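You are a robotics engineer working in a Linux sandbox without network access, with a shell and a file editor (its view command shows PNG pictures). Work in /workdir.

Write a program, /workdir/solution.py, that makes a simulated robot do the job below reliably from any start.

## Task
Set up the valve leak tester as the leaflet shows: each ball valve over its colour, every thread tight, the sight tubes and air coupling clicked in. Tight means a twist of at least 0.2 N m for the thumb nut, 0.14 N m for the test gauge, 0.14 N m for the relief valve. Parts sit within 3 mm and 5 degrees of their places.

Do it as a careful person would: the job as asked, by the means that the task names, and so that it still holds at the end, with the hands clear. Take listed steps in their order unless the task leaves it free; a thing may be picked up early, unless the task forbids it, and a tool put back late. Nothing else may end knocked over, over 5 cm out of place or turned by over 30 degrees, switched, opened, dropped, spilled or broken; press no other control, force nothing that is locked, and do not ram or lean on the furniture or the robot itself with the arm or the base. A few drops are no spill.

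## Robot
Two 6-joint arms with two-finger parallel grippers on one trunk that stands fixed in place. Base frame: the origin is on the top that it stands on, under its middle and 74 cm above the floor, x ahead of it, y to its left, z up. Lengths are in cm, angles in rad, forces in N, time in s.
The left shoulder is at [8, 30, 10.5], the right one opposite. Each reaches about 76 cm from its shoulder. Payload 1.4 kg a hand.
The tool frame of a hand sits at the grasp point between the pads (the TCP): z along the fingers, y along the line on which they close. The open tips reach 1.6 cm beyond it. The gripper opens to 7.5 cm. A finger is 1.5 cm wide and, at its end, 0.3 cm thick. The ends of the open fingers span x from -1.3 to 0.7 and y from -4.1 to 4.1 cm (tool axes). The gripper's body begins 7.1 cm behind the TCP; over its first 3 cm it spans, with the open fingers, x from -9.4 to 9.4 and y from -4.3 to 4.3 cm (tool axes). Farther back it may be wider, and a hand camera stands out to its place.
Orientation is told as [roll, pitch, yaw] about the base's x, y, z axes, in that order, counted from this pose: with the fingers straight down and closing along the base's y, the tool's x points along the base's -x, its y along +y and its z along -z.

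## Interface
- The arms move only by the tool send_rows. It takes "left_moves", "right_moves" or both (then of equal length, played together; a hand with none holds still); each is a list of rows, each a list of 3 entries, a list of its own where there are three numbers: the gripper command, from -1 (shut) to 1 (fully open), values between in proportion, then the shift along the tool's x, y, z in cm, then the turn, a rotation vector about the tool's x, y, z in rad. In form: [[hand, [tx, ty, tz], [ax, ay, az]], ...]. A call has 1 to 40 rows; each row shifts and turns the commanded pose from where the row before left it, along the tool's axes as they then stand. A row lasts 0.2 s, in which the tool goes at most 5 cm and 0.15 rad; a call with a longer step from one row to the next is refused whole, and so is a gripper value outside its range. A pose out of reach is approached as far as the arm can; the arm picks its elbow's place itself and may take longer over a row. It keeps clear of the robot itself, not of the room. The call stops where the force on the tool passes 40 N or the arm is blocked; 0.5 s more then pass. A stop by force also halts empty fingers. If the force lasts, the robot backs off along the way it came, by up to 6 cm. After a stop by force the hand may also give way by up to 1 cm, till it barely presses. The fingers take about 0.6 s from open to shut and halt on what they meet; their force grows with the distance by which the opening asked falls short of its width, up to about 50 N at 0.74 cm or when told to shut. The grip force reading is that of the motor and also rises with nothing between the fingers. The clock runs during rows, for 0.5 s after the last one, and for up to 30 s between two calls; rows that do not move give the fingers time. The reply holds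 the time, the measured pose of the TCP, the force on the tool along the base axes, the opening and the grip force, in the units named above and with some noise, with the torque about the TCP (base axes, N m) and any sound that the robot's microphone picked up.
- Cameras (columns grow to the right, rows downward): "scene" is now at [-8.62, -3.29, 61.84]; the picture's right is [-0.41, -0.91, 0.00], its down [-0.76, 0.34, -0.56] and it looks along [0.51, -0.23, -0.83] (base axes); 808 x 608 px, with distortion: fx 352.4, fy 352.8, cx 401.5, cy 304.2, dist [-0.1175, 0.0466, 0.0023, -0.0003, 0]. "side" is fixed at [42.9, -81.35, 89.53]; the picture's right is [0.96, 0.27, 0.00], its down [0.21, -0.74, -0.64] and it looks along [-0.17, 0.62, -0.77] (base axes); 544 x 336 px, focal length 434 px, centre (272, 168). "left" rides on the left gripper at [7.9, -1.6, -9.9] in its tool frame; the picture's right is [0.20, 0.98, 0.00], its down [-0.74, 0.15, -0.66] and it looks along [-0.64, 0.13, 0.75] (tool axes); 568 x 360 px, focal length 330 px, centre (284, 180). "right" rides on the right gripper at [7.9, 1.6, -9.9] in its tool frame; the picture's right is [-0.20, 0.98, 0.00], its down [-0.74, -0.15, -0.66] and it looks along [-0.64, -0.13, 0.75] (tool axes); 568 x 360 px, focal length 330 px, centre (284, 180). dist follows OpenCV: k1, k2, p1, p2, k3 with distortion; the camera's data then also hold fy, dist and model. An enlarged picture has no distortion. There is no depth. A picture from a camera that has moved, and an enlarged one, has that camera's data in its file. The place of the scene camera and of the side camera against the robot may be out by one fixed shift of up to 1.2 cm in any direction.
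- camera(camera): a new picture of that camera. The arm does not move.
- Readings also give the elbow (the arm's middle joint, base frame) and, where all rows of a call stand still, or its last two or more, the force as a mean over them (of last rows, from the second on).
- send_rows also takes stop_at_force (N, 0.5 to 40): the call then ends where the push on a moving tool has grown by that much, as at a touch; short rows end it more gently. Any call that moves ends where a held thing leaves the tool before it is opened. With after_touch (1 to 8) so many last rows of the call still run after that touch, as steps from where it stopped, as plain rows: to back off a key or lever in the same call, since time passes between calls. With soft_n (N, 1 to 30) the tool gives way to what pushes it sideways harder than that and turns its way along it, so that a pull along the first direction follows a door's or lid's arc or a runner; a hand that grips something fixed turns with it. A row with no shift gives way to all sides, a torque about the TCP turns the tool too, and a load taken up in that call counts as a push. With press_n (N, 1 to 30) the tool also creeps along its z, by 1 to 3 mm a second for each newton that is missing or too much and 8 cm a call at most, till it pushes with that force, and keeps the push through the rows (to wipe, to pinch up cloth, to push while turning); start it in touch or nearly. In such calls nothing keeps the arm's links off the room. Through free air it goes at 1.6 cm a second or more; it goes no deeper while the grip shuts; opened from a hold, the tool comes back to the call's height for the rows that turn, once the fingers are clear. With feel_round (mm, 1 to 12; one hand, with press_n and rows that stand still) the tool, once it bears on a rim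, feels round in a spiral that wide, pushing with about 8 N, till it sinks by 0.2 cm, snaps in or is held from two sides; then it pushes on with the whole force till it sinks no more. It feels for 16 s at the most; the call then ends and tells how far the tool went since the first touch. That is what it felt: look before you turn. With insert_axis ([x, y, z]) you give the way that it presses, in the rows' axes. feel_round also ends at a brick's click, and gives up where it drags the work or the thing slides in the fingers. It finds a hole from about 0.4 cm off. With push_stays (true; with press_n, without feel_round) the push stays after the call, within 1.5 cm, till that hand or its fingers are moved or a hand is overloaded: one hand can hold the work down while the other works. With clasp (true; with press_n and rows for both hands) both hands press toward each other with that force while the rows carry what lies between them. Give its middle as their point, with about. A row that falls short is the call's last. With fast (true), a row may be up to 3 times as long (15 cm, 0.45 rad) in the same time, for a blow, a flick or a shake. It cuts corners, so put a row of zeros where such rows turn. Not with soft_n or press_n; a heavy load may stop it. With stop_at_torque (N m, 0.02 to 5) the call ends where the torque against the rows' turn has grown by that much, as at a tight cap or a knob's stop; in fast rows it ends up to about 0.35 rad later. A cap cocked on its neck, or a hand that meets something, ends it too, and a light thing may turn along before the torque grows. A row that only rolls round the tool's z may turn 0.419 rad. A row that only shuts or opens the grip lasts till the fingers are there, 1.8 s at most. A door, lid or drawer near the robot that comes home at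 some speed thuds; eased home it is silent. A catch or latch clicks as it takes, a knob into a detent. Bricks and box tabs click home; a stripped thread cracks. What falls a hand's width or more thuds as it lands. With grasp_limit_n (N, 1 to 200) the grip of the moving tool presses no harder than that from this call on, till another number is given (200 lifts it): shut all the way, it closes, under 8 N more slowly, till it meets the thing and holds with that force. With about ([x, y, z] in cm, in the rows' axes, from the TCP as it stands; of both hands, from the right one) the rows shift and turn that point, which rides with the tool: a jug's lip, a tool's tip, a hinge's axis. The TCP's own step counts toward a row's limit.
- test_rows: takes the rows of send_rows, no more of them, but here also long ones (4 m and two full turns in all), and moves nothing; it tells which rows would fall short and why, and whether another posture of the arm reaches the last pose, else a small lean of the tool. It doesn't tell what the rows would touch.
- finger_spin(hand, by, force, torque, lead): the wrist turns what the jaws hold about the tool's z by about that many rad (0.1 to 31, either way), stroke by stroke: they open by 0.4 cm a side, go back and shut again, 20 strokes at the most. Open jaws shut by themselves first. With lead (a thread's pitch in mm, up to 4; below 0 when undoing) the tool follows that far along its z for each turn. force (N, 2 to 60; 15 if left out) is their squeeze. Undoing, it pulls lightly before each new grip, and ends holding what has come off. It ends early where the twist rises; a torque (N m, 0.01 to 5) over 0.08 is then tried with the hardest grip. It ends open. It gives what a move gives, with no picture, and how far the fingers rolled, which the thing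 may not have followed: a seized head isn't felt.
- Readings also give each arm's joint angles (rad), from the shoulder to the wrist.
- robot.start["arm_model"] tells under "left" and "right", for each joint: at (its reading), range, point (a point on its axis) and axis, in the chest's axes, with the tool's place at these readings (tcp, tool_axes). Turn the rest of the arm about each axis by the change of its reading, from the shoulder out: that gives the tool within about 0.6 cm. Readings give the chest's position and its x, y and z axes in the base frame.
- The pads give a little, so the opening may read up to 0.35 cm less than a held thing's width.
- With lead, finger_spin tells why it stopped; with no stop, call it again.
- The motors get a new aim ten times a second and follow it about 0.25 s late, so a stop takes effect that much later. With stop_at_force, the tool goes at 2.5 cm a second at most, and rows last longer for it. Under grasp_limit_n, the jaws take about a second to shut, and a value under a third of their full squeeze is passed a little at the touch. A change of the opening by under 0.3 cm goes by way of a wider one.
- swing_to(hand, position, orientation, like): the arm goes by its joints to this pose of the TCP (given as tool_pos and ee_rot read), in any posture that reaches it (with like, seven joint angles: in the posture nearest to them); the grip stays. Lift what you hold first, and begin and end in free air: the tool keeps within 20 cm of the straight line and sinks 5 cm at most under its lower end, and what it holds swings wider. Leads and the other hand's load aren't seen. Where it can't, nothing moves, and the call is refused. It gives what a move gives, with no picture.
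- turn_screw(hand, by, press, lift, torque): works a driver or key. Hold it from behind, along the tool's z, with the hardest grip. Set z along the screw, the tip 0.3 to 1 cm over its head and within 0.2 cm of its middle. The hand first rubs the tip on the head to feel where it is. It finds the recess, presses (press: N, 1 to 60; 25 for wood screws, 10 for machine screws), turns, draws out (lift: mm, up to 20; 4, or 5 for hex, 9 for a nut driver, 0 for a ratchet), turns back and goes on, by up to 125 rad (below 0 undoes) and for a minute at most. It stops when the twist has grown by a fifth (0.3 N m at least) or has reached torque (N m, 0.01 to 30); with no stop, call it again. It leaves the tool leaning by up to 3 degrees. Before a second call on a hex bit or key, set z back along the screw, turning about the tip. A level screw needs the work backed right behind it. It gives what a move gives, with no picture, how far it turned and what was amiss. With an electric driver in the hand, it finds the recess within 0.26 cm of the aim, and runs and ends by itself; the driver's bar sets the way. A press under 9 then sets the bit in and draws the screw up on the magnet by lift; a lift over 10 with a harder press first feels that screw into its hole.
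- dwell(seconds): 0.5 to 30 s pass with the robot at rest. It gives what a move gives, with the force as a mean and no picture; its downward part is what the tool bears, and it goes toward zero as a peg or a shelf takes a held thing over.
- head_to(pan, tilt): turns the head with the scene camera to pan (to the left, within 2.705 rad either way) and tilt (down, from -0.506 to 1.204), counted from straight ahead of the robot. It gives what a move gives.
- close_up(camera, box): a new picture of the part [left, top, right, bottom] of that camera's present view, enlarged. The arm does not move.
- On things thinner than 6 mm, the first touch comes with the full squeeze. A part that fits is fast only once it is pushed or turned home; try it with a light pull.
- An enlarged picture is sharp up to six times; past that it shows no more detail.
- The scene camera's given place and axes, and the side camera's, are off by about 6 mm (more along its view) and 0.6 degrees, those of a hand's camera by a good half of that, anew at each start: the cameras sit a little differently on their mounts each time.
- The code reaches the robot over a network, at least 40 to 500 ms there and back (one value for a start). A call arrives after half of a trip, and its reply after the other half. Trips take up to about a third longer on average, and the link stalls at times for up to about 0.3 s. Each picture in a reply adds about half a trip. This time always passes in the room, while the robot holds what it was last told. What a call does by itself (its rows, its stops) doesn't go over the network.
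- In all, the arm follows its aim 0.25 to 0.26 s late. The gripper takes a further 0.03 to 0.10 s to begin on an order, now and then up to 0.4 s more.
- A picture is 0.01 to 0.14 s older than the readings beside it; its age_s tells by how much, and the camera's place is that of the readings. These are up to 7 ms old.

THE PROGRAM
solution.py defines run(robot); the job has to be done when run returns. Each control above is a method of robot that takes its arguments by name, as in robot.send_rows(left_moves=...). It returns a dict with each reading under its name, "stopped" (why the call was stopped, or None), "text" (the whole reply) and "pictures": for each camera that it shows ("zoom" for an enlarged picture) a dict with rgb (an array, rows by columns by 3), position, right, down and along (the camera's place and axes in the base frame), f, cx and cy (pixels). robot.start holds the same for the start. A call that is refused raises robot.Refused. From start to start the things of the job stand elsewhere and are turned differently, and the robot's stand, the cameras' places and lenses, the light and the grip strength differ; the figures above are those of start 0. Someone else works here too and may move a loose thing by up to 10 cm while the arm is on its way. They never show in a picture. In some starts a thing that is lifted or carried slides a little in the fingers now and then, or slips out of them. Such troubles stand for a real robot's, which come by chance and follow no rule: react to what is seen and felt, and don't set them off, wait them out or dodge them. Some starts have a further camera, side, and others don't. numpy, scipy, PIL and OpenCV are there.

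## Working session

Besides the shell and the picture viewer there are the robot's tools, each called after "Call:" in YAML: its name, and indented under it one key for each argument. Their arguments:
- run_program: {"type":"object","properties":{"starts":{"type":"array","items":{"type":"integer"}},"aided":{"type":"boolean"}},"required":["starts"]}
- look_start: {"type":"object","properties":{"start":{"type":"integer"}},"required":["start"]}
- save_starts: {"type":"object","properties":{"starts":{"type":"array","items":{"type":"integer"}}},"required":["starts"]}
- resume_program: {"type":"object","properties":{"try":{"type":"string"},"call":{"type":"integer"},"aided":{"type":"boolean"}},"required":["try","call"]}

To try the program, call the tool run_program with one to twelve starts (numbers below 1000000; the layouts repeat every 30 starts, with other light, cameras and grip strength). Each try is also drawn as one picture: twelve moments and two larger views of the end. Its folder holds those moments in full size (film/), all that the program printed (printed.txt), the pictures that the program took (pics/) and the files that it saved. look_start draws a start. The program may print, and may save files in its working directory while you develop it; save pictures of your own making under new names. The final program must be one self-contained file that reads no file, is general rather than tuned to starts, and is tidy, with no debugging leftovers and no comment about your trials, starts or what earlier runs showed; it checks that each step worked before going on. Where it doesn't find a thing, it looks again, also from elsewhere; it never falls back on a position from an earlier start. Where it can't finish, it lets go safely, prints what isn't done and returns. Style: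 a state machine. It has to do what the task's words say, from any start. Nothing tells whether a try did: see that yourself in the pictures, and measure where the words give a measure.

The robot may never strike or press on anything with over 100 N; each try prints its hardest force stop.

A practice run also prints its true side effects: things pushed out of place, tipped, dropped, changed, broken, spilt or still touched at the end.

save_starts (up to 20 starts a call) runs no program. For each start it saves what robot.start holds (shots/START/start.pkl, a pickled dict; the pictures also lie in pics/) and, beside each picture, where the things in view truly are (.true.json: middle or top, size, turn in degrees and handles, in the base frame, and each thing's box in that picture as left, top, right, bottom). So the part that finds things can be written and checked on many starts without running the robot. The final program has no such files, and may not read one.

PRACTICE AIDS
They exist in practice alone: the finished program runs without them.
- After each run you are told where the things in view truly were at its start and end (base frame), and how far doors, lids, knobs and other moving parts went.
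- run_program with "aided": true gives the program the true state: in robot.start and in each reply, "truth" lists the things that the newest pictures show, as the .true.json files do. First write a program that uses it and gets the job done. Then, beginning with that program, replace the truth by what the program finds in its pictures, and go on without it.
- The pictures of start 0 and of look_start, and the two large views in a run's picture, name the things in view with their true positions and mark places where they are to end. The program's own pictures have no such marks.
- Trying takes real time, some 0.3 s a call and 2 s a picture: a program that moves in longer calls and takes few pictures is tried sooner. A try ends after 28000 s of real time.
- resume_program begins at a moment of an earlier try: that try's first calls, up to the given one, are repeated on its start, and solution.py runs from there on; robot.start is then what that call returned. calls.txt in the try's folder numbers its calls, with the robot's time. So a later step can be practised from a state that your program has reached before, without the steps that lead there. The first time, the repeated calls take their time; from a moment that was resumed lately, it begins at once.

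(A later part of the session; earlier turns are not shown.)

```bash
cd /workdir; cat src/d_view.py src/e_world.py
```

```text
# ---------------------------------------------------------------- pictures

def log_colour(rgb):
    """Per pixel: red against green, blue against green, and the brightest channel, as logarithms."""
    level = np.log(rgb.astype(np.float32) + 6)
    return np.dstack([level[..., 0] - level[..., 1], level[..., 2] - level[..., 1], level.max(2)])


def mat_colour(rgb):
    """The colour of the green bench mat, which serves as this camera's white balance."""
    colours = log_colour(cv2.blur(rgb, (5, 5)))[::3, ::3].reshape(-1, 3)
    greenness = -(colours[:, 0] + colours[:, 1]) / 2
    colours = colours[(greenness > .11) & (greenness < .32) & (colours[:, 2] > 4)]
    if len(colours) < 1500:
        return None
    centre = np.median(colours, 0)
    for _ in range(4):
        spread = norm((colours - centre)[:, :2])
        centre = np.median(colours[spread <= np.percentile(spread, 60)], 0)
    return centre


def ramp(value, zero, one):
    return np.clip((value - zero) / (one - zero), 0, 1)


class View:
    """One picture, freed of distortion, with its colour and edge maps."""

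    def __init__(self, picture, mat, eye):
        rgb = picture['rgb']
        self.eye, self.mat = eye, mat
        self.focal = picture['f']
        self.centre = np.array([picture['cx'] - .5, picture['cy'] - .5])
        if picture.get('dist') is not None:
            ideal = np.array([[self.focal, 0, self.centre[0]], [0, self.focal, self.centre[1]], [0, 0, 1]])
            lens = ideal.copy()
            lens[1, 1] = picture.get('fy', self.focal)
            rgb = cv2.undistort(rgb, lens, np.array(picture['dist'], float), None, ideal)
        self.rgb = rgb
        self.size = np.array(rgb.shape[1::-1])
        self.smooth = cv2.GaussianBlur(np.sqrt(rgb.astype(np.float32) / 255), (0, 0), .7)
        self.colours = self.classify()
        self.edge_maps = None

    @staticmethod
    def given_pose(picture):
        left, _, right = np.linalg.svd(np.array([picture['right'], picture['down'], picture['along']], float).T)
        return frame(picture['position'], left @ right)

    def shrunk(self, place, fineness):
        """This view with no more than so many pixels to the cm at a place."""
        scale = min(fineness * apply(inverse(self.eye.pose()), place)[2] / self.focal, 1)
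        rgb = cv2.resize(self.rgb, None, fx=scale, fy=scale, interpolation=cv2.INTER_AREA)
        cx, cy = (self.centre + .5) * scale
        return View({'rgb': rgb, 'f': self.focal * scale, 'cx': cx, 'cy': cy}, self.mat, self.eye)

    def classify(self):
        red, blue, light = np.moveaxis(log_colour(cv2.GaussianBlur(self.rgb, (0, 0), .8)) - self.mat, 2, 0)
        red, blue = red - .2, blue - .08
        green, tint = -(red + blue) / 2, np.hypot(red, blue)
        maps = {MAT: ramp(np.hypot(red + .2, blue + .08), .16, .08) * ramp(light, -1.2, -.9),
                GREY: ramp(green, .1, .06) * ramp(tint, .3, .2) * ramp(light, -.75, -.5),
                BLACK: ramp(light, -.6, -.85) * ramp(tint, .4, .3),
                ORANGE: ramp(red, .25, .4) * ramp(blue, -.25, -.4),
                GREEN: ramp(green, .28, .42) * ramp(red, -.25, -.4),
                BLUE: ramp(blue, .15, .35) * ramp(red, .15, 0),
                RED: ramp(red, .35, .6) * ramp(blue, -.45, -.3),
                BRASS: ramp(blue, -.18, -.33) * ramp(red, -.2, -.08) * ramp(red, .45, .3)}
        maps[ANY_VALVE] = np.max([maps[colour] for colour in VALVE_COLOURS], 0)
        return np.array([maps[colour] for colour in sorted(maps)], np.float32)

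    def pixels(self, points):
        """Pixels of points that are given in the camera's frame."""
        return points[..., :2] / np.maximum(points[..., 2:], 1e-3) * self.focal + self.centre

    def project(self, points):
        return self.pixels(apply(inverse(self.eye.pose()), points))

    def contains(self, pixels, border=4):
        return ((pixels > border) & (pixels < self.size - 1 - border)).all(-1)

    def colour_at(self, pixels, colours):
        column, row = pixels.round().astype(int).T
        return self.colours[colours, row, column]

    def nearest_edges(self, pixels, normals, spread):
        """For each pixel the offset along its normal to a nearby edge, and a weight of trust."""
        reach = int(np.ceil(2.5 * spread))
        steps = np.arange(-2 * reach - 2, 2 * reach + 3) * .5
        along = normals[:, ::-1] * [1, -1]
        profile = 0
        for aside in (-1, 0, 1):
            at = (pixels[:, None] + aside * along[:, None] + steps[:, None] * normals[:, None]).astype(np.float32)
            profile = profile + cv2.remap(self.smooth, at[..., 0], at[..., 1], cv2.INTER_LINEAR,
                                          borderMode=cv2.BORDER_REPLICATE) / 3
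        slope = profile[:, 2:] - profile[:, :-2]
        strength = np.sqrt(slope.mean(2) ** 2 + 4 * slope.var(2))
        before, here, after = strength[:, :-2], strength[:, 1:-1], strength[:, 2:]
        peak = (here >= before) & (here > after)
        offsets = steps[2:-2] + .25 * peak * (before - after) / np.minimum(before - 2 * here + after, -1e-9)
        weights = peak * here ** 2 / (here ** 2 + .015 ** 2) * np.exp(-.5 * (offsets / spread) ** 2)
        best = np.arange(len(pixels)), weights.argmax(1)
        return offsets[best], weights[best]

    def edge_map(self, direction):
        """How strongly each pixel lies on an edge whose normal has one of eight directions."""
        if self.edge_maps is None:
            dx, dy = (cv2.Sobel(self.smooth, cv2.CV_32F, *order) / 8 for order in ((1, 0), (0, 1)))
            xx, xy, yy = (dx * dx).mean(2), (dx * dy).mean(2), (dy * dy).mean(2)
            self.edge_maps = []
            for angle in np.arange(8) * PI / 8:
                cos, sin = float(np.cos(angle)), float(np.sin(angle))
                across = (cos * cos * xx + 2 * cos * sin * xy + sin * sin * yy).clip(0)
                edge = (np.sqrt(across) - np.sqrt((xx + yy - across).clip(0))).clip(0)
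                self.edge_maps.append(cv2.GaussianBlur(edge / (edge + .01), (0, 0), 1.3))
        return self.edge_maps[direction]

    def best_shift(self, pixels, normals, spots, colours, reach, colour_weight=.4):
        """The shift in the picture at which the given edges and coloured spots match best."""
        def summed(layers, indices, places):
            total = np.zeros((2 * reach + 1,) * 2, np.float32)
            inside = self.contains(places, 0)
            for index in np.unique(indices[inside]):
                layer = np.pad(layers(index), reach)
                for x, y in places[inside & (indices == index)].round().astype(int):
                    total += layer[y:y + 2 * reach + 1, x:x + 2 * reach + 1]
            return total / max(len(places), 1)
        directions = np.round(np.arctan2(normals[:, 1], normals[:, 0]) / PI * 8).astype(int) % 8
        score = summed(self.edge_map, directions, pixels)
        score += colour_weight * summed(self.colours.__getitem__, colours, spots)
        row, column = np.unravel_index(score.argmax(), score.shape)
        return np.array([column - reach, row - reach]), score.max()


# ---------------------------------------------------------------- the filter

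FIXED = (0, 0, 0, 0, 0, 0)
ROUGHLY_PLACED = (1., 1., .02, .002, .002, .1)
SEATED = (.03, .03, .02, .01, .01, 0)
FALLEN = (1.5, 1.5, 1., .2, .2, .2)


class Node:
    """A thing or camera whose pose in its parent's frame is estimated."""

    def __init__(self, world, name, parent, local, doubt, shape=None):
        self.world, self.name, self.shape = world, name, shape
        self.slots = world.new_slots(6)
        self.put(parent, local, doubt)
        world.nodes.append(self)

    def put(self, parent, local, doubt):
        self.parent, self.local = parent, local
        self.world.forget(self.slots, doubt)

    def move_to(self, parent, pose, doubt):
        """Hangs the node on another parent; the pose is given in the base frame."""
        self.put(parent, inverse(parent.pose()) @ pose if parent else pose, doubt)

    def loosen(self, doubt):
        self.world.covariance[self.slots, self.slots] += np.square(doubt)

    def stepped(self):
        step = self.world.step[self.slots]
        return frame(self.local[:3, 3] + step[:3], rot(step[3:]) @ self.local[:3, :3])

    def commit(self):
        self.local = self.stepped()

    def pose(self):
        return self.parent.pose() @ self.stepped() if self.parent else self.stepped()

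    def place(self):
        return self.pose()[:3, 3]

    def family(self):
        return [self] + [member for node in self.world.nodes if node.parent is self for member in node.family()]

    def add_slopes(self, slopes, points, directions):
        """Adds how far points on this node go along the directions for a step of each unknown."""
        axes = self.parent.pose()[:3, :3] if self.parent else np.eye(3)
        slopes[:, self.slots] += np.c_[directions @ axes, np.cross(points - self.place(), directions) @ axes]
        if self.parent:
            self.parent.add_slopes(slopes, points, directions)


class Tool:
    """The true pose of the tool: the joint readings plus offset, sag, play and a passing error."""
    OFFSET = np.full(6, .035)
    SAG = np.array([0, .012, .008, .008, .008, 0])
    PLAY = np.array([.004, .002, .002, .002, .004, .004])
    PASSING = np.array([.002, .002, .002, .003, .003, .004])
    name, shape, parent = 'tool', None, None

    def __init__(self, world, kinematics, joints):
        self.world, self.kinematics = world, kinematics
        self.slots = world.new_slots(24)
        world.forget(self.slots, np.r_[self.OFFSET, self.SAG, self.PLAY, self.PASSING])
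        self.errors = np.zeros((4, 6))
        self.joints, self.sides, self.cache = joints, np.zeros(6), (None, None)
        world.nodes.append(self)

    def factors(self, joints, sides):
        sag = self.kinematics.weight_torques(joints) / [1, 5, 5, 2, 1, 1] - [0, 1.2, 1, 0, 0, 0]
        return np.array([np.ones(6), sag, sides, np.ones(6)])

    def set_joints(self, joints, sides):
        self.kept(np.exp(-np.abs(joints - self.joints).max() / .5 - np.abs(sides - self.sides) / 4))
        self.joints, self.sides, self.cache = joints, sides.copy(), (None, None)

    def kept(self, share):
        """Keeps a share of the passing error and makes room for a new one."""
        slots, covariance = self.slots[18:], self.world.covariance
        self.errors[3] *= share
        covariance[slots] *= np.reshape(share, (-1, 1))
        covariance[:, slots] *= share
        covariance[slots, slots] += (1 - np.square(share)) * self.PASSING ** 2
        self.cache = (None, None)

    def state(self):
        errors = self.errors + self.world.step[self.slots].reshape(4, 6)
        if self.cache[0] != errors.tobytes():
            factors = self.factors(self.joints, self.sides)
            self.cache = errors.tobytes(), (*self.kinematics.chain(self.joints + (errors * factors).sum(0)), factors)
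        return self.cache[1]

    def pose(self):
        return self.state()[0]

    def commit(self):
        self.errors += self.world.step[self.slots].reshape(4, 6)

    def joints_for(self, pose, sides):
        """The readings at which the tool truly has this pose."""
        true = self.kinematics.solve(pose)
        return true - (self.errors * self.factors(true, sides)).sum(0)

    def add_slopes(self, slopes, points, directions):
        _, origins, axes, factors = self.state()
        per_joint = (np.cross(points[:, None] - origins, directions[:, None]) * axes).sum(2)
        slopes[:, self.slots] += (per_joint[:, None] * factors).reshape(-1, 24)


def unhidden(screens, eye, points):
    shown = np.ones(len(points), bool)
    for shape, to_shape in screens:
        if shown.any():
            shown[shown] = ~shape.hides(apply(to_shape, eye), apply(to_shape, points[shown]))
    return shown


class Sight:
    """The edges and spots of one thing that a view should show."""

    def __init__(self, view, thing, screens):
        self.view, self.thing = view, thing
        pose, camera = thing.pose(), view.eye.pose()
        eye = apply(inverse(pose), camera[:3, 3])
        edges, spots = thing.shape.edges_from(eye), thing.shape.spots
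        points = np.vstack([edges[:, :3], spots[:, :3]])
        sides = np.vstack([edges[:, 6:] * np.sign(eye[2] - edges[:, 2:3]), spots[:, 3:6]])
        placed = apply(pose, points)
        seen = apply(inverse(camera), placed)
        pixels = view.pixels(seen)
        facing = ((eye - points) * sides).sum(1) >= 0
        shown = facing & (seen[:, 2] > 3) & view.contains(pixels)
        if view.eye.parent:
            shown &= seen[:, 1] < .4 * seen[:, 2]
        shown[shown] = unhidden(screens, camera[:3, 3], placed[shown])
        self.share = shown.sum() / facing.sum()
        self.edges, self.spots = edges[shown[:len(edges)]], spots[shown[len(edges):]]

    def edge_pixels(self):
        pose = self.thing.pose()
        pixels = self.view.project(apply(pose, self.edges[:, :3]))
        ahead = self.view.project(apply(pose, self.edges[:, :3] + .01 * self.edges[:, 3:6]))
        return pixels, unit(ahead - pixels)[:, ::-1] * [-1, 1]

    def spot_pixels(self):
        return self.view.project(apply(self.thing.pose(), self.spots[:, :3])), self.spots[:, 6].astype(int)

    def slopes(self, local_points, normals):
        """How far the pixels of these points go along the normals for a step of each unknown."""
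        points, camera = apply(self.thing.pose(), local_points), self.view.eye.pose()
        seen = apply(inverse(camera), points)
        directions = np.c_[np.broadcast_to(normals, (len(seen), 2)), -(normals * seen[:, :2]).sum(1) / seen[:, 2]]
        directions = directions * self.view.focal / seen[:, 2:] @ camera[:3, :3].T
        slopes = np.zeros((len(points), len(self.thing.world.step)))
        self.thing.add_slopes(slopes, points, directions)
        self.view.eye.add_slopes(slopes, points, -directions)
        return slopes

    def edge_match(self):
        return self.view.nearest_edges(*self.edge_pixels(), 1.2)[1] if len(self.edges) else np.zeros(0)

    def colour_match(self):
        return self.view.colour_at(*self.spot_pixels())


class World:
    """All estimated poses with their joint covariance."""

    def __init__(self):
        self.nodes, self.covariance, self.step = [], np.zeros((0, 0)), np.zeros(0)
        self.random = np.random.default_rng(0)

    def new_slots(self, count):
        self.covariance, self.step = np.pad(self.covariance, (0, count)), np.pad(self.step, (0, count))
        return np.arange(len(self.step) - count, len(self.step))

    def forget(self, slots, doubt):
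        self.covariance[slots], self.covariance[:, slots] = 0, 0
        self.covariance[slots, slots] = np.square(doubt)

    def screens(self, eye):
        """All that may hide something from a camera; the forearm is behind the hand's camera."""
        return [(node.shape, inverse(node.pose())) for node in self.nodes
                if node.shape and not (eye.parent and node.name == 'forearm')]

    def sights(self, view, things):
        screens = self.screens(view.eye)
        return [Sight(view, thing, screens) for thing in things if thing.shape]

    def rate(self, view, things):
        """How well edges and colours match as things stand, and how many edge points show."""
        sights = self.sights(view, things)
        edges = np.concatenate([sight.edge_match() for sight in sights])
        colours = np.concatenate([sight.colour_match() for sight in sights])
        return edges.mean() if len(edges) else 0., colours.mean() if len(colours) > 2 else 1., len(edges)

    def solve(self, slopes, offsets, weights):
        """The most likely step for these offsets; returns the covariance that goes with it."""
        used = np.flatnonzero(np.abs(slopes).max(0) > 1e-6)
        part, spread = slopes[:, used], self.covariance[:, used]
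        information = part.T @ (part * weights[:, None])
        gain = spread @ np.linalg.inv(np.eye(len(used)) + information @ spread[used])
        self.step = gain @ (part.T @ (weights * (offsets + part @ self.step[used])))
        covariance = self.covariance - gain @ information @ spread.T
        return (covariance + covariance.T) / 2

    def guesses(self, view, sights):
        """Steps that bring the things near their match, from a search as wide as the doubt."""
        edges = [sight.edge_pixels() for sight in sights]
        spots = [sight.spot_pixels() for sight in sights]
        pixels, normals = (np.concatenate(parts) for parts in zip(*edges))
        spot_pixels, colours = (np.concatenate(parts) for parts in zip(*spots))
        slopes = np.array([np.vstack([sight.slopes(getattr(sight, kind)[:, :3], axis)
                                      for kind in ('edges', 'spots') for sight in sights]) for axis in np.eye(2)])
        values, vectors = np.linalg.eigh(self.covariance)
        samples = (vectors * np.sqrt(values.clip(0))) @ self.random.normal(size=(len(values), 40))
        moves = (slopes @ samples).T
        warps = moves - moves.mean(1, keepdims=True)
        reach = int(np.clip(3 * moves.mean(1).std(0).max() + 5, 6, 90))
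        count = int(np.clip(2 * warps.var(), 1, 40))
        warps[0] = 0
        found = []
        for warp in warps[:count]:
            shift, score = view.best_shift(pixels + warp[:len(pixels)], normals, spot_pixels + warp[len(pixels):],
                                           colours, reach)
            found.append((score, (warp + shift).T.ravel()))
        steps = []
        for _, offsets in sorted(found, key=lambda pair: -pair[0])[:1 + count // 10]:
            self.step = np.zeros_like(self.step)
            self.solve(slopes.reshape(len(offsets), -1), offsets, np.full(len(offsets), 5 / len(offsets)))
            steps.append(self.step)
        return steps

    def refine(self, view, things):
        covariance = self.covariance
        for spreads in ((3, 2.2, 1.6), (1.3, 1.1, 1.)):
            sights = [sight for sight in self.sights(view, things) if len(sight.edges)]
            for spread in spreads if sights else ():
                edges = [sight.edge_pixels() for sight in sights]
                slopes = np.vstack([sight.slopes(sight.edges[:, :3], edge[1]) for sight, edge in zip(sights, edges)])
                offsets, weights = view.nearest_edges(*(np.concatenate(parts) for parts in zip(*edges)), spread)
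                covariance = self.solve(slopes, offsets, weights / spread ** 2 / (1 + len(weights) / 150))
        return covariance

    def polished(self, views, thing, pose):
        """Where a fallen thing's edges lead from this pose, in ever finer views, and how well it then matches."""
        thing.put(None, pose, FALLEN)
        for view in views:
            self.refine(view, [thing])
        edges, colours, count = self.rate(views[-1], [thing])
        seen = inverse(views[-1].eye.pose()) @ thing.pose()
        self.step = np.zeros_like(self.step)
        return (count >= 25) * edges * min(.55 + .6 * colours, 1), views[-1].eye.pose() @ seen

    def accept(self, covariance):
        self.covariance = covariance
        for node in self.nodes:
            node.commit()
        self.step = np.zeros_like(self.step)

    def fit(self, view, things, least=.55, keep=True, anew=False):
        """Fits the things to the view; returns the match, or 0 and changes nothing if it is poor.

        With anew, the first thing's former place was only a guess from this view, and counts for nothing.
        """
        sights = self.sights(view, things)
        if sum(len(sight.edges) for sight in sights) < 25:
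            return 0.
        best = (0., None, None)
        for step in self.guesses(view, sights):
            self.step = step
            covariance = self.refine(view, things)
            edges, colours, count = self.rate(view, things)
            if count >= 25 and colours > .5 and edges > max(least, best[0]):
                best = (edges, self.step, covariance)
        if best[0] and keep:
            _, self.step, covariance = best
            if anew:
                things[0].loosen((20, 20, 0, 0, 0, 0))
                covariance = self.refine(view, things)
            self.accept(covariance)
        self.step = np.zeros_like(self.step)
        return best[0]


def search(view, thing, centre, radius, cell=.4, turns=72):
    """Slides and turns a thing's colours over the bench; returns the best scores with their poses."""
    pose, members = thing.pose(), thing.family()
    groups = []
    for member in members:
        spots = member.shape.spots[member.shape.spots[:, 5] > .5]
        points = apply(inverse(pose) @ member.pose(), spots[:, :3]) + pose[2, 3] * UP
        groups.append((int(spots[0, 6]), points, 1 if member is thing else 1.5 / (len(members) - 1)))
    low, high = groups[0][1].min(0) - 2.2, groups[0][1].max(0) + 2.2
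    rim = [(x, y, (low[2] + high[2]) / 4) for i, x in enumerate(np.linspace(low[0], high[0], 8))
           for j, y in enumerate(np.linspace(low[1], high[1], 4)) if i in (0, 7) or j in (0, 3)]
    groups.append((MAT, np.array(rim), 1))
    inner = int(radius / cell)
    border = int(max(norm(group[1][:, :2]).max() for group in groups) / cell) + 2
    ticks = np.arange(-inner - border, inner + border + 1) * cell
    grid = np.dstack(np.meshgrid(ticks + centre[0], ticks + centre[1], indexing='ij'))
    layers = {}

    def layer(colour, height):
        if (colour, height) not in layers:
            pixels = view.project(np.dstack([grid, np.full(grid.shape[:2], height)])).astype(np.float32)
            flat = cv2.remap(view.colours[colour], pixels[..., 0], pixels[..., 1], cv2.INTER_LINEAR)
            layers[colour, height] = cv2.GaussianBlur(flat, (0, 0), .6)
        return layers[colour, height]

    size = 2 * inner + 1
    scores, yaws = np.zeros((size, size), np.float32), np.zeros((size, size))
    for yaw in np.arange(turns) * 2 * PI / turns:
        score = np.ones_like(scores)
        for colour, points, weight in groups:
            total = np.zeros_like(scores)
            for x, y, z in points @ rot_z(yaw).T:
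                row, column = border + round(x / cell), border + round(y / cell)
                total += layer(colour, round(z * 2) / 2)[row:row + size, column:column + size]
            score *= (total / len(points)) ** weight
        yaws[score > scores] = yaw
        scores = np.maximum(scores, score)
    found = []
    for _ in range(4):
        row, column = np.unravel_index(scores.argmax(), scores.shape)
        found.append((scores[row, column] ** (1 / sum(group[2] for group in groups)),
                      frame([*grid[row + border, column + border], pose[2, 3]], rot_z(yaws[row, column]))))
        cv2.circle(scores, (int(column), int(row)), int(2.6 / cell), 0, -1)
    return found


def attitudes(thing):
    """All the ways in which a thing may come to lie."""
    if thing.name == 'plate':
        return [rot_z(yaw) @ rot_y(pitch) @ rot_x(roll)
                for yaw, pitch, roll in product(np.arange(36) * PI / 36, (-.14, 0, .14), (-.5, 0, .5))]
    heights, yaws = np.linspace(-1, 1, 300), np.arange(300) * PI * (3 - np.sqrt(5))
    return [rot_z(yaw) @ rot_y(np.arccos(height)) for height, yaw in zip(heights, yaws)]


def alike(thing, pose, other):
    middle = thing.shape.middle()
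    along = thing.name != 'plate' or norm(np.cross(pose[:3, 0], other[:3, 0])) < .15
    return along and norm(pose[:3, 2] - other[:3, 2]) < .3 and norm(apply(pose, middle) - apply(other, middle)) < 2.2


def likely_poses(view, thing, place, reach, count=12):
    """The attitudes, each slid to its best place, in which a thing looks most like what is seen at a place."""
    camera, found = view.eye.pose(), []
    for nearer, axes in product((-.3, 2.), attitudes(thing)):
        middle = place + nearer * unit(camera[:3, 3] - place)
        fineness = view.focal / apply(inverse(camera), middle)[2]
        thing.local = pose = frame(middle - axes @ thing.shape.middle(), axes)
        sight = Sight(view, thing, [(thing.shape, inverse(pose))])
        if sight.share > .3:
            shift, score = view.best_shift(*sight.edge_pixels(), *sight.spot_pixels(), int(reach * fineness), .7)
            found.append((score, shifted(pose, camera[:3, :2] @ shift / fineness)))
    poses = []
    for _, pose in sorted(found, key=lambda pair: -pair[0]):
        if len(poses) < count and not any(alike(thing, pose, other) for other in poses):
            poses.append(pose)
    return poses
```

```bash
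cd /workdir; cat src/f_arm.py
```

```text
# ---------------------------------------------------------------- the arm

FULL_OPENING = 7.5
FINGERTIP = 1.78
POST = np.array([(0, 0, 2, 5.5), (0, 0, 8, 5.2), (-1, 0, 13, 3), (-2.5, 0, 17, 3), (-4, 0, 21, 3), (-6, 0, 25, 3)])


class Setback(Exception):
    """A step did not work; the state machine decides what to do about it."""


def box_distance(points, low, high):
    outside = np.maximum(np.array(low) - points, points - np.array(high))
    return norm(outside.clip(0)) + outside.max(-1).clip(None, 0)


def between(start, end, share):
    turn = turn_of(start[:3, :3].T @ end[:3, :3])
    return frame(start[:3, 3] + share * (end[:3, 3] - start[:3, 3]), start[:3, :3] @ rot(share * turn))


def halted(reply):
    return bool(reply.get('stopped')) or 'out of reach' in reply['text']


class Arm:
    """Moves the true tool pose.  Each joint is led by the amount that friction makes it lag."""
    JOINT_MARGIN = .05

    def __init__(self, robot, hand, world):
        self.robot, self.hand, self.kinematics = robot, hand, Kinematics(hand)
        self.reading = robot.start
        self.joints = self.kinematics.from_reading(self.read('joint angles'))
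        self.given_mount = inverse(self.kinematics.forward(self.joints)) @ View.given_pose(robot.start['pictures'][hand])
        self.tool = Tool(world, self.kinematics, self.joints)
        self.camera = Node(world, 'hand camera', self.tool, self.given_mount, (.3, .3, .3, .005, .005, .005))
        self.fingers = {side: Node(world, 'finger', self.tool, frame(), FIXED, finger_shape(side)) for side in (-1, 1)}
        self.links = [Node(world, name, None, frame(), FIXED) for name in ('upper arm', 'forearm')]
        self.lag, self.sides = np.zeros(6), np.zeros(6)
        self.lag_scale = np.ones((2, 6))
        self.load, self.load_point = 0., np.zeros(3)
        self.aim, self.aim_known = self.joints, False
        self.width, self.rows, self.last_leg = FULL_OPENING, [], np.zeros(6)
        self.sounds = ''
        self.take(robot.start)

    def read(self, name):
        return self.reading[f'{self.hand}_{name}']

    def take(self, reply):
        """Takes over the readings of a reply."""
        self.reading = reply
        self.sounds += ''.join(line for line in reply['text'].splitlines() if line.startswith('heard'))
        self.aim_known &= not halted(reply)
        self.joints = self.kinematics.from_reading(self.read('joint angles'))
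        self.tool.set_joints(self.joints, self.sides)
        for side, finger in self.fingers.items():
            finger.put(self.tool, frame([0, side * self.read('opening') / 2, 0]), (0, .03, 0, 0, 0, 0))
        for link, balls in zip(self.links, self.balls(self.joints)):
            link.shape = Balls(balls)
        if self.aim_known:
            self.lag += self.aim - self.aim_for(self.joints)
        else:
            self.aim = self.aim_for(self.joints)
        self.planned = self.pose()
        return reply

    def pose(self):
        return self.tool.pose()

    def aim_for(self, joints):
        """The command that holds these joint angles against friction and the upward force on the tool."""
        return joints + self.lag - self.kinematics.yielding(joints, self.load, self.load_point)

    def balls(self, joints):
        """The room that the arm takes up, below and beyond its elbow."""
        tool, (base, shoulder, elbow, pitch, wrist, _), _ = self.kinematics.chain(joints)
        hand = np.c_[apply(tool, [(-4, -6, -8), (-4, 0, -8), (-4, 6, -8), (-2, -3, -3), (-2, 3, -3), (7, 0, -11)]),
                     (4.5, 5, 4.5, 3.5, 3.5, 3.5)]
        return (np.vstack([np.linspace([*base[:2], 1, 4.6], [*shoulder, 5.3], 5), np.linspace([*shoulder, 4], [*elbow, 6.5], 9)]),
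                np.vstack([np.linspace([*elbow, 7], [*pitch, 6], 8), np.linspace([*pitch, 6], [*wrist, 6], 3), hand]))

    def reaches(self, pose, margin=JOINT_MARGIN):
        return self.kinematics.margin(self.tool.joints_for(pose, np.zeros(6))) > margin

    def leaned(self, pose):
        """The pose, with the fingers leaning outward or inward as little as brings it within reach."""
        bearing = self.kinematics.bearing(pose[:3, 3])
        for lean in sorted(np.arange(-20, 48) * .025, key=lambda lean: abs(lean - .001)):
            candidate = frame(pose[:3, 3], rot(-lean * rot_z(bearing)[:, 1]) @ pose[:3, :3])
            if self.reaches(candidate):
                return candidate
        raise Setback('a place is out of reach')

    def corners(self, opening):
        """The outermost points of the fingers, and of the gripper's body and camera, in the tool's frame."""
        fingers = [(x, side * (opening / 2 + y), z) for side in (-1, 1)
                   for x, y, z in ((.56, .3, FINGERTIP), (-.46, .2, FINGERTIP), (-1.7, .4, .5), (-4.8, 1, -3))]
        body = [(x, side * (3.2 + .83 * opening), -5.7) for side in (-1, 0, 1) for x in (-8.7, .1)]
        return np.array(fingers), np.array(body + [(8.7, -1.9 * self.kinematics.side, -11.1)])

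    def body_gap(self, pose, opening, balls):
        """The least distance of the gripper's body and camera from these balls."""
        points, half = apply(inverse(pose), balls[:, :3]), 3.2 + .83 * opening
        body = box_distance(points, (-8.7, -half, -12), (.1, half, -5.7))
        camera = norm(points - [7.7, -1.9 * self.kinematics.side, -12]) - 1.3
        return (np.minimum(body, camera) - balls[:, 3]).min()

    def robot_gap(self, pose, opening):
        base, shoulder, elbow = self.kinematics.chain(self.tool.joints_for(pose, np.zeros(6)))[1][:3]
        own = np.vstack([np.linspace(base * [1, 1, 0], base + 3.7 * UP, 6), np.linspace(shoulder, elbow, 10)])
        return self.body_gap(pose, opening, np.vstack([np.c_[own, np.full(len(own), 5.15)], POST]))

    def finger_gap(self, pose, opening, points):
        points = apply(inverse(pose), points)
        return min(((points - [0, side * opening / 2, 0]) @ planes[:, :3].T + planes[:, 3]).max(1).min()
                   for side, finger in self.fingers.items() for planes in finger.shape.blocks)

    def usual_lag(self, joints):
        return np.array([6, 4 + 1.6 * abs(self.kinematics.weight_torques(joints)[1]), 14, 9, 6, 9]) / 1000

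    def row(self, shift=(0, 0, 0), turn=(0, 0, 0)):
        return [float(2 * self.width / FULL_OPENING - 1), [float(x) for x in shift], [float(x) for x in turn]]

    def plan(self, poses, speed=1.):
        """Queues the rows of one leg through these poses, starting and ending softly."""
        if not self.aim_known:
            self.regain_aim()
        stations, sides = [self.joints], self.sides
        for pose in poses:
            sides = np.clip(sides + (self.tool.joints_for(pose, sides) - stations[-1]) / .004, -1, 1)
            stations.append(self.tool.joints_for(pose, sides))
        stations = np.array(stations)
        if min(self.kinematics.margin(joints) for joints in stations[1:]) < 0:
            raise Setback('a place is out of reach')
        lengths = [0.]
        for start, end in zip(stations, stations[1:]):
            _, origins, axes = self.kinematics.chain((start + end) / 2)
            tool = self.kinematics.forward((start + end) / 2)[:3, 3]
            shift, turn = (end - start) @ np.cross(axes, tool - origins), (end - start) @ axes
            lengths.append(lengths[-1] + max(norm(shift) / 3.8, norm(turn) / .13, np.abs(end - start).max() / .16, 1e-6))
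        count = 2
        while True:
            steps = speed * np.minimum(np.minimum(np.arange(1, count + 1) / 2.5, (np.arange(count, 0, -1) / 4) ** 1.5), 1)
            if steps.sum() >= lengths[-1]:
                break
            count += 1
        for length in np.cumsum(steps) / steps.sum() * lengths[-1]:
            self.step_to(np.array([np.interp(length, lengths, column) for column in stations.T]))
        self.sides, self.last_leg, self.planned = sides, stations[-1] - stations[-2], poses[-1]

    def step_to(self, joints):
        change = joints - self.joints
        most = self.usual_lag(joints) * self.lag_scale[(change > 0).astype(int), range(6)]
        wanted = np.sign(change) * most - self.lag
        self.lag = self.lag + wanted * np.clip(20 * np.abs(change) / (np.abs(wanted) + 1e-9), 0, 1)
        start, end = self.kinematics.forward(self.aim), self.kinematics.forward(self.aim_for(joints))
        whole = inverse(start) @ end
        count = int(max(norm(whole[:3, 3]) / 4.9, norm(turn_of(whole[:3, :3])) / .147)) + 1
        for index in range(count):
            part = inverse(between(start, end, index / count)) @ between(start, end, (index + 1) / count)
            self.rows.append(self.row(part[:3, 3], turn_of(part[:3, :3])))
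        self.joints, self.aim = joints, self.aim_for(joints)

    def plan_line(self, pose, speed=1., lean=False):
        count = int(norm(pose[:3, 3] - self.planned[:3, 3]) / 1.5) + 1
        poses = [between(self.planned, pose, (index + 1) / count) for index in range(count)]
        self.plan([self.leaned(step) for step in poses] if lean else poses, speed)

    def send(self, free=True, **options):
        """Plays the queued rows; from a move through free air it learns how far each joint lags."""
        rows, self.rows, goal = self.rows + [self.row()], [], self.planned
        for first in range(0, len(rows), 40):
            reply = self.robot.send_rows(**{f'{self.hand}_moves': rows[first:first + 40]}, **options)
            if halted(reply):
                self.take(reply)
                return False
        self.take(reply)
        if free and norm(self.miss(goal)) > .5:
            self.aim_known = False
        if self.aim_known and free:
            for joint in np.flatnonzero(np.abs(self.last_leg) > .004):
                way = int(self.last_leg[joint] > 0)
                seen = self.lag[joint] * (2 * way - 1) / self.usual_lag(self.joints)[joint]
                self.lag_scale[way, joint] += .4 * (np.clip(seen, .2, 2.2) - self.lag_scale[way, joint])
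        self.last_leg = np.zeros(6)
        return True

    def go(self, free=True):
        if not self.send(free):
            raise Setback('the arm was stopped on its way')

    def regain_aim(self):
        """After a stop or a wide miss the commanded pose is in doubt; a swing on the spot sets it anew."""
        self.lag = np.clip(self.lag, -self.usual_lag(self.joints), self.usual_lag(self.joints))
        self.aim = np.clip(self.aim_for(self.joints), Kinematics.LOW + .01, Kinematics.HIGH - .01)
        pose = self.kinematics.forward(self.aim)
        angles = Rotation.from_matrix(pose[:3, :3] @ FINGERS_DOWN).as_euler('xyz')
        reply = self.robot.swing_to(hand=self.hand, position=pose[:3, 3].tolist(), orientation=angles.tolist())
        self.aim_known = True
        self.take(reply)

    def miss(self, pose, point=(0, 0, FINGERTIP)):
        return apply(self.pose(), point) - apply(pose, point)

    def settle(self, pose, tolerance=.15, point=(0, 0, FINGERTIP)):
        """Corrects until a point of the tool is where the pose puts it."""
        for _ in range(3):
            if norm(self.miss(pose, point) * [1, 1, .4]) < tolerance:
                break
            self.plan([pose], .15)
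            self.go(free=False)
            if norm(self.miss(pose, point)) > 1.2:
                raise Setback('something is in the way')

    def set_width(self, width, **options):
        self.width, self.rows = width, []
        self.take(self.robot.send_rows(**{f'{self.hand}_moves': [self.row()]}, **options))
        return self.read('opening')

    def plan_load(self, load, rows=4):
        """Queues rows that build up a downward push (or take up a weight, if below 0) where the tool stands."""
        if not self.aim_known:
            self.regain_aim()
        for self.load in np.linspace(self.load, load, rows + 1)[1:]:
            self.step_to(self.joints)
```

```bash
cd /workdir; sed -n 1,250p src/g_job.py
```

```text
# ---------------------------------------------------------------- the bench

POCKETS = [(x, y) for x in (-4.6, 0, 4.6) for y in (-2.3, 2.3)]
AWAY = np.array([-200, 0, 0])
SQUARES = np.array([(x + .65, -2.83, -.9) for x in HOLES])


@dataclass(eq=False)
class Kind:
    """A kind of part and how it is handled; heights are counted from the shoulder on which it sits."""
    model: object
    colour: int
    width: float            # between the fingers
    tips: float             # height of the fingertips
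    top: float
    lead_in: float          # height over its seat at which it first touches
    rest: float = 0.        # height over its seat at which it comes to rest, not yet screwed or clicked in
    squeeze: float = 30.
    spare: float = .7       # gap to each open finger
    weight: float = 0.
    pitch: float = 0.
    twist: float = 0.       # N m that count as tight
    clicks: bool = False
    leans: tuple = ()       # angles from upright at which it lies still on its side
    foot: tuple = ()        # width and fingertips' height of a second hold, near its lower end


KINDS = {'valve': Kind(valve_shape, ANY_VALVE, 1.3, .55, 1.7, 1.7, leans=(1.08, 2.08), foot=(1.16, -1.6)),
         'plate': Kind(plate_shape, RED, 4.4, .15, 1.2, 3., squeeze=60, spare=.5, weight=2.8),
         'nut': Kind(nut_shape, BRASS, 2.75, .5, 1.5, 1.75, rest=.7, pitch=.125, twist=.2, leans=(1.57,)),
         'gauge': Kind(gauge_shape, BLACK, 4.2, 1.1, 2.8, 1.05, rest=.28, pitch=.09, twist=.14, leans=(.84, 1.57)),
         'relief valve': Kind(relief_shape, BRASS, 2.6, 1.3, 3.05, 1.05, rest=.28, pitch=.09, twist=.14, leans=(1.24, 1.57)),
         'coupling': Kind(coupling_shape, BLUE, 1.7, .7, 2.45, 1.1, rest=.75, clicks=True, leans=(1.57,)),
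         'tube': Kind(tube_shape, BLUE, 2.05, 3.2, 5.3, 1.3, rest=.3, spare=.55, clicks=True, leans=(1.62,),
                      foot=(2.55, -.2))}


class Part(Node):
    """A thing that has to go to a seat on the manifold."""

    def __init__(self, world, name, parent, local):
        self.kind = KINDS[name]
        super().__init__(world, name, parent, local, SEATED, self.kind.model())
        self.votes = np.zeros(len(VALVE_COLOURS))
        self.fallen, self.lost_at = False, None

    @property
    def colour(self):
        return list(VALVE_COLOURS)[self.votes.argmax()] if self.name == 'valve' else self.kind.colour

    def middle(self):
        return apply(self.pose(), self.shape.middle())

    def lose(self):
        """From now on it may lie anywhere near here, in any attitude."""
        if self.place()[0] > AWAY[0]:
            self.lost_at = self.place()
        self.fallen = True
        self.shape.spots[self.shape.spots[:, 6] == ANY_VALVE, 6] = self.colour
        self.put(None, frame(AWAY), FIXED)


class Room:
    """What the hand has to keep clear of, as things stand: points on all things, and the solids to lie on."""

    def __init__(self, bench, skip=None):
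        things = [(node.shape, node.pose()) for node in bench.world.nodes
                  if node.shape and node.parent is not bench.arm.tool and node is not skip]
        self.points = np.vstack([apply(pose, shape.bumps) for shape, pose in things])
        self.planes = np.array([planes @ inverse(pose) for shape, pose in things for planes in shape.blocks])

    def ground_gap(self, points):
        gaps = np.einsum('spk,nk->nsp', self.planes[..., :3], points) + self.planes[..., 3]
        return np.minimum(gaps.max(2).min(1), points[:, 2])

    def ground_under(self, points):
        ground = points * [1, 1, 0]
        for height in np.arange(.25, 4.5, .5):
            ground[self.ground_gap(points * [1, 1, 0] + height * UP) < 0, 2] = height + .25
        return ground


class Bench:
    """What is known of the things on the bench, and the means to look at them."""

    def __init__(self, robot):
        self.robot, self.world = robot, World()
        self.mats, self.scene_given = {}, None
        self.scene_camera = Node(self.world, 'scene camera', None, frame(), FIXED)
        self.manifold = Node(self.world, 'manifold', None, frame(AWAY + BLOCK_TOP * UP), FIXED, manifold_shape())
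        self.plate = Part(self.world, 'plate', None, frame(AWAY + 1.2 * UP))
        self.nuts = [Part(self.world, 'nut', None, frame(AWAY)) for _ in STUDS]
        self.trays = [self.new_tray('valve tray', (6.8, 4.4, 2.3), POCKETS, ['valve'] * 6),
                      self.new_tray('tube tray', (6.8, 4.4, 1.6), POCKETS, ['tube'] * 6),
                      self.new_tray('fitting tray', (6.6, 1.7, 1.7), [(-5, 0), (0, 0), (5, 0)],
                                    ['relief valve', 'gauge', 'coupling'])]
        self.parts = [node for node in self.world.nodes if isinstance(node, Part)]
        self.strip = np.zeros((6, len(VALVE_COLOURS)))
        view = self.view_of('scene', robot.start['pictures']['scene'])
        place = search(view, self.manifold, (30, 0), 55, .6, 36)[0][1][:3, 3]
        self.arm = Arm(robot, 'left' if place[1] > 0 else 'right', self.world)
        self.heading = self.arm.kinematics.bearing(place)
        self.middle = self.arm.kinematics.around(self.heading, 15, 0)
        self.cells = self.middle + np.mgrid[-65:66, -65:66, 0:1].reshape(3, -1).T
        self.seen_bare, self.seen_covered = np.zeros((2, len(self.cells)), bool)
        self.walls = np.zeros((0, 3))

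    def new_tray(self, name, size, pockets, parts):
        tray = Node(self.world, name, None, frame(AWAY + size[2] * UP), FIXED, tray_shape(*size, pockets))
        for pocket, part in zip(pockets, parts):
            Part(self.world, part, tray, frame([*pocket, 0]))
        return tray

    def view_of(self, camera, picture, whole=True):
        if whole and camera not in self.mats:
            colour = mat_colour(picture['rgb'])
            if colour is not None:
                self.mats[camera] = colour
        given = View.given_pose(picture)
        if camera == 'scene':
            if self.scene_given is None or np.abs(given - self.scene_given).max() > .02:
                self.scene_given = given
                self.scene_camera.put(None, given, (.8, .8, 1., .01, .01, .01))
            eye = self.scene_camera
        else:
            self.arm.tool.set_joints(self.arm.kinematics.solve(given @ inverse(self.arm.given_mount)), self.arm.sides)
            eye = self.arm.camera
        return View(picture, self.mats.get(camera, self.mats['scene']), eye)

    def look(self, camera=None):
        camera = camera or self.arm.hand
        view = self.view_of(camera, self.robot.camera(camera=camera)['pictures'][camera])
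        if camera == 'scene':
            self.note_cover(view)
        else:
            self.world.fit(view, list(self.arm.fingers.values()), .65)
        return view

    def look_closer(self, view, centre, size):
        """An enlarged picture of what lies within a size around a point."""
        camera = 'scene' if view.eye is self.scene_camera else self.arm.hand
        depth = apply(inverse(view.eye.pose()), centre)[2]
        half = np.minimum(view.size / view.size[0] * max(size * view.focal / depth, view.size[0] / 6), view.size) / 2
        middle = np.clip(view.project(centre), half, view.size - half)
        box = [int(value) for value in (*(middle - half), *(middle + half))]
        return self.view_of(camera, self.robot.close_up(camera=camera, box=box)['pictures']['zoom'], whole=False)

    def shown(self, view, points):
        return view.contains(view.project(points)) & unhidden(self.world.screens(view.eye), view.eye.place(), points)

    def note_cover(self, view):
        """Notes where the scene camera sees the bare mat and where something else."""
        shown = self.shown(view, self.cells)
        bare = view.colour_at(view.project(self.cells[shown]), MAT) > .3
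        self.seen_bare[shown] |= bare
        self.seen_covered[shown] |= ~bare

    def raise_walls(self):
        """Whatever covers the mat and is no known thing is taken to be a bin that grows taller towards its back."""
        known = [node for node in self.world.nodes if node.shape and node.name != 'forearm']
        foreign = self.seen_covered & ~self.seen_bare & (norm(self.cells - self.arm.kinematics.base * [1, 1, 0]) > 14)
        foreign &= unhidden([(node.shape, inverse(node.pose())) for node in known], self.scene_camera.place(), self.cells)
        grid = cv2.morphologyEx(foreign.reshape(131, 131).astype(np.uint8), cv2.MORPH_OPEN, np.ones((7, 7)))
        cells = self.cells[grid.ravel() > 0]
        cells = cells[(cells[:, :2].round() % 2 == 0).all(1)]
        before = cells[:, None] - np.arange(1, 9)[:, None] * self.manifold.pose()[:3, 1] - self.cells[0]
        rows, columns, _ = np.moveaxis(before.round().astype(int).clip(0, 130), 2, 0)
        tops = 7 + 1.5 * grid[rows, columns].cumprod(1).sum(1)
        self.walls = np.vstack([cells[tops >= height] + height * UP for height in (3, 7, 10, 13, 16, 19)])

    def clearings(self, count=3):
        """Places within easy reach where the mat is bare all round."""
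        kinematics, points = self.arm.kinematics, Room(self).points[::5]
        space = cv2.distanceTransform(self.seen_bare.reshape(131, 131).astype(np.uint8), cv2.DIST_L2, 5).ravel()
        near = (space > 3) & (np.abs(norm((self.cells - kinematics.base)[:, :2]) - 30) < 10) & (norm(self.cells - self.middle) < 36)
        cells, places = self.cells[near], []
        space = np.minimum(space[near] + 2, norm(cells[:, None, :2] - points[:, :2]).min(1)).clip(None, 13)
        while len(places) < count and space.max(initial=0) > 5:
            places.append(cells[(space - .03 * norm(cells - self.manifold.place())).argmax()])
            space = np.minimum(space, norm(cells - places[-1]) / 1.5)
        return places

    def fit(self, view, thing, least=.6, anew=False):
        """Fits a thing and what sits on it, and notes the colours that show."""
        match = self.world.fit(view, thing.family(), least, anew=anew)
        if match and thing is self.manifold:
            self.read_strip(view)
        for valve in thing.family() if match else ():
            if valve.name == 'valve':
                pixels = self.world.sights(view, [valve])[0].spot_pixels()[0]
                valve.votes += [view.colour_at(pixels, colour).sum() / 16 for colour in VALVE_COLOURS]
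        return match

    def read_strip(self, view):
        pose, eye = self.manifold.pose(), view.eye.place()
        for square, votes in zip(SQUARES, self.strip):
            points = apply(pose, square + np.mgrid[-1:2, 0:1, -1:2].reshape(3, -1).T * .25)
            fineness = unit(points[4] - eye) @ pose[:3, 1] * view.focal / norm(points[4] - eye)
            pixels = view.project(points[self.shown(view, points)])
            if fineness > 2.5 and len(pixels) > 5:
                votes += [min(fineness / 4, 1) * view.colour_at(pixels, colour).mean() for colour in VALVE_COLOURS]

    def take_best(self, view, thing, poses, doubt):
        """Puts a thing at the one of these first guesses from which it fits best."""
        matches = []
        for pose in poses:
            thing.put(None, pose, doubt)
            matches.append(self.world.fit(view, [thing], keep=False))
        thing.put(None, poses[np.argmax(matches)], doubt)

    def spot(self, view, thing):
        """Searches a view for a loose thing and confirms it by its edges."""
        before, small = thing.local, thing.name == 'nut'
        for member in thing.family():
            member.votes = np.zeros(len(VALVE_COLOURS))
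        others = np.array([apply(part.pose(), 1.5 * UP) for part in self.parts if part not in thing.family()])
        thing.put(None, shifted(before, AWAY), FIXED)
        for score, pose in search(view, thing, self.middle, 55, .3 if small else .4, 1 if small else 72):
            ray = unit(apply(pose, 1.5 * UP) - view.eye.place())
            if score < .6 or small and norm(np.cross(others - view.eye.place(), ray)).min() < 2.2:
                continue
            thing.put(None, pose, ROUGHLY_PLACED)
            if self.world.sights(view, [thing])[0].share < (.6 if thing is self.manifold else .8 if thing is self.plate else .4):
                continue
            size = 2.6 * norm(thing.shape.spots[:, :2]).max() + 7
            close = self.look_closer(view, pose[:3, 3], size) if view.eye is self.scene_camera else view
            if thing is self.manifold:
                self.take_best(close, thing, [pose, pose @ frame(axes=rot_z(PI))], ROUGHLY_PLACED)
            if thing is self.plate and self.world.fit(close, [thing], .5, keep=False):
                self.take_best(close, thing, [pose @ frame([3.6 * i, 0, 0]) for i in range(-2, 3)], ROUGHLY_PLACED)
            if self.fit(close, thing, .78 if thing is self.plate else .68, anew=True):
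                if thing is not self.manifold:
                    thing.loosen((.3, .3, .5, .005, .005, 0))
                return True
        thing.put(None, before, ROUGHLY_PLACED)
        return False

    def clues(self, view, part, near, cell=.3, count=100):
        """Places where a patch of the part's colour shows that no other thing accounts for, the likeliest first."""
        patches = view.colours[part.colour].copy()
        for other in self.parts:
            seen = apply(inverse(view.eye.pose()) @ other.pose(), other.shape.bumps)
            if other is not part and other.colour == part.colour and seen[:, 2].min() > 3:
                hull = cv2.convexHull(view.pixels(seen).astype(np.int32))
                cv2.polylines(cv2.fillConvexPoly(patches, hull, 0), [hull], True, 0, 5)
        cells = Room(self, part).ground_under(near + np.mgrid[-count:count, -count:count, 0:1].reshape(3, -1).T * cell) + UP
        pixels = view.project(cells).astype(np.float32)
        shown = cv2.remap(patches, *pixels.T.reshape(2, 2 * count, -1), cv2.INTER_LINEAR).ravel()
```

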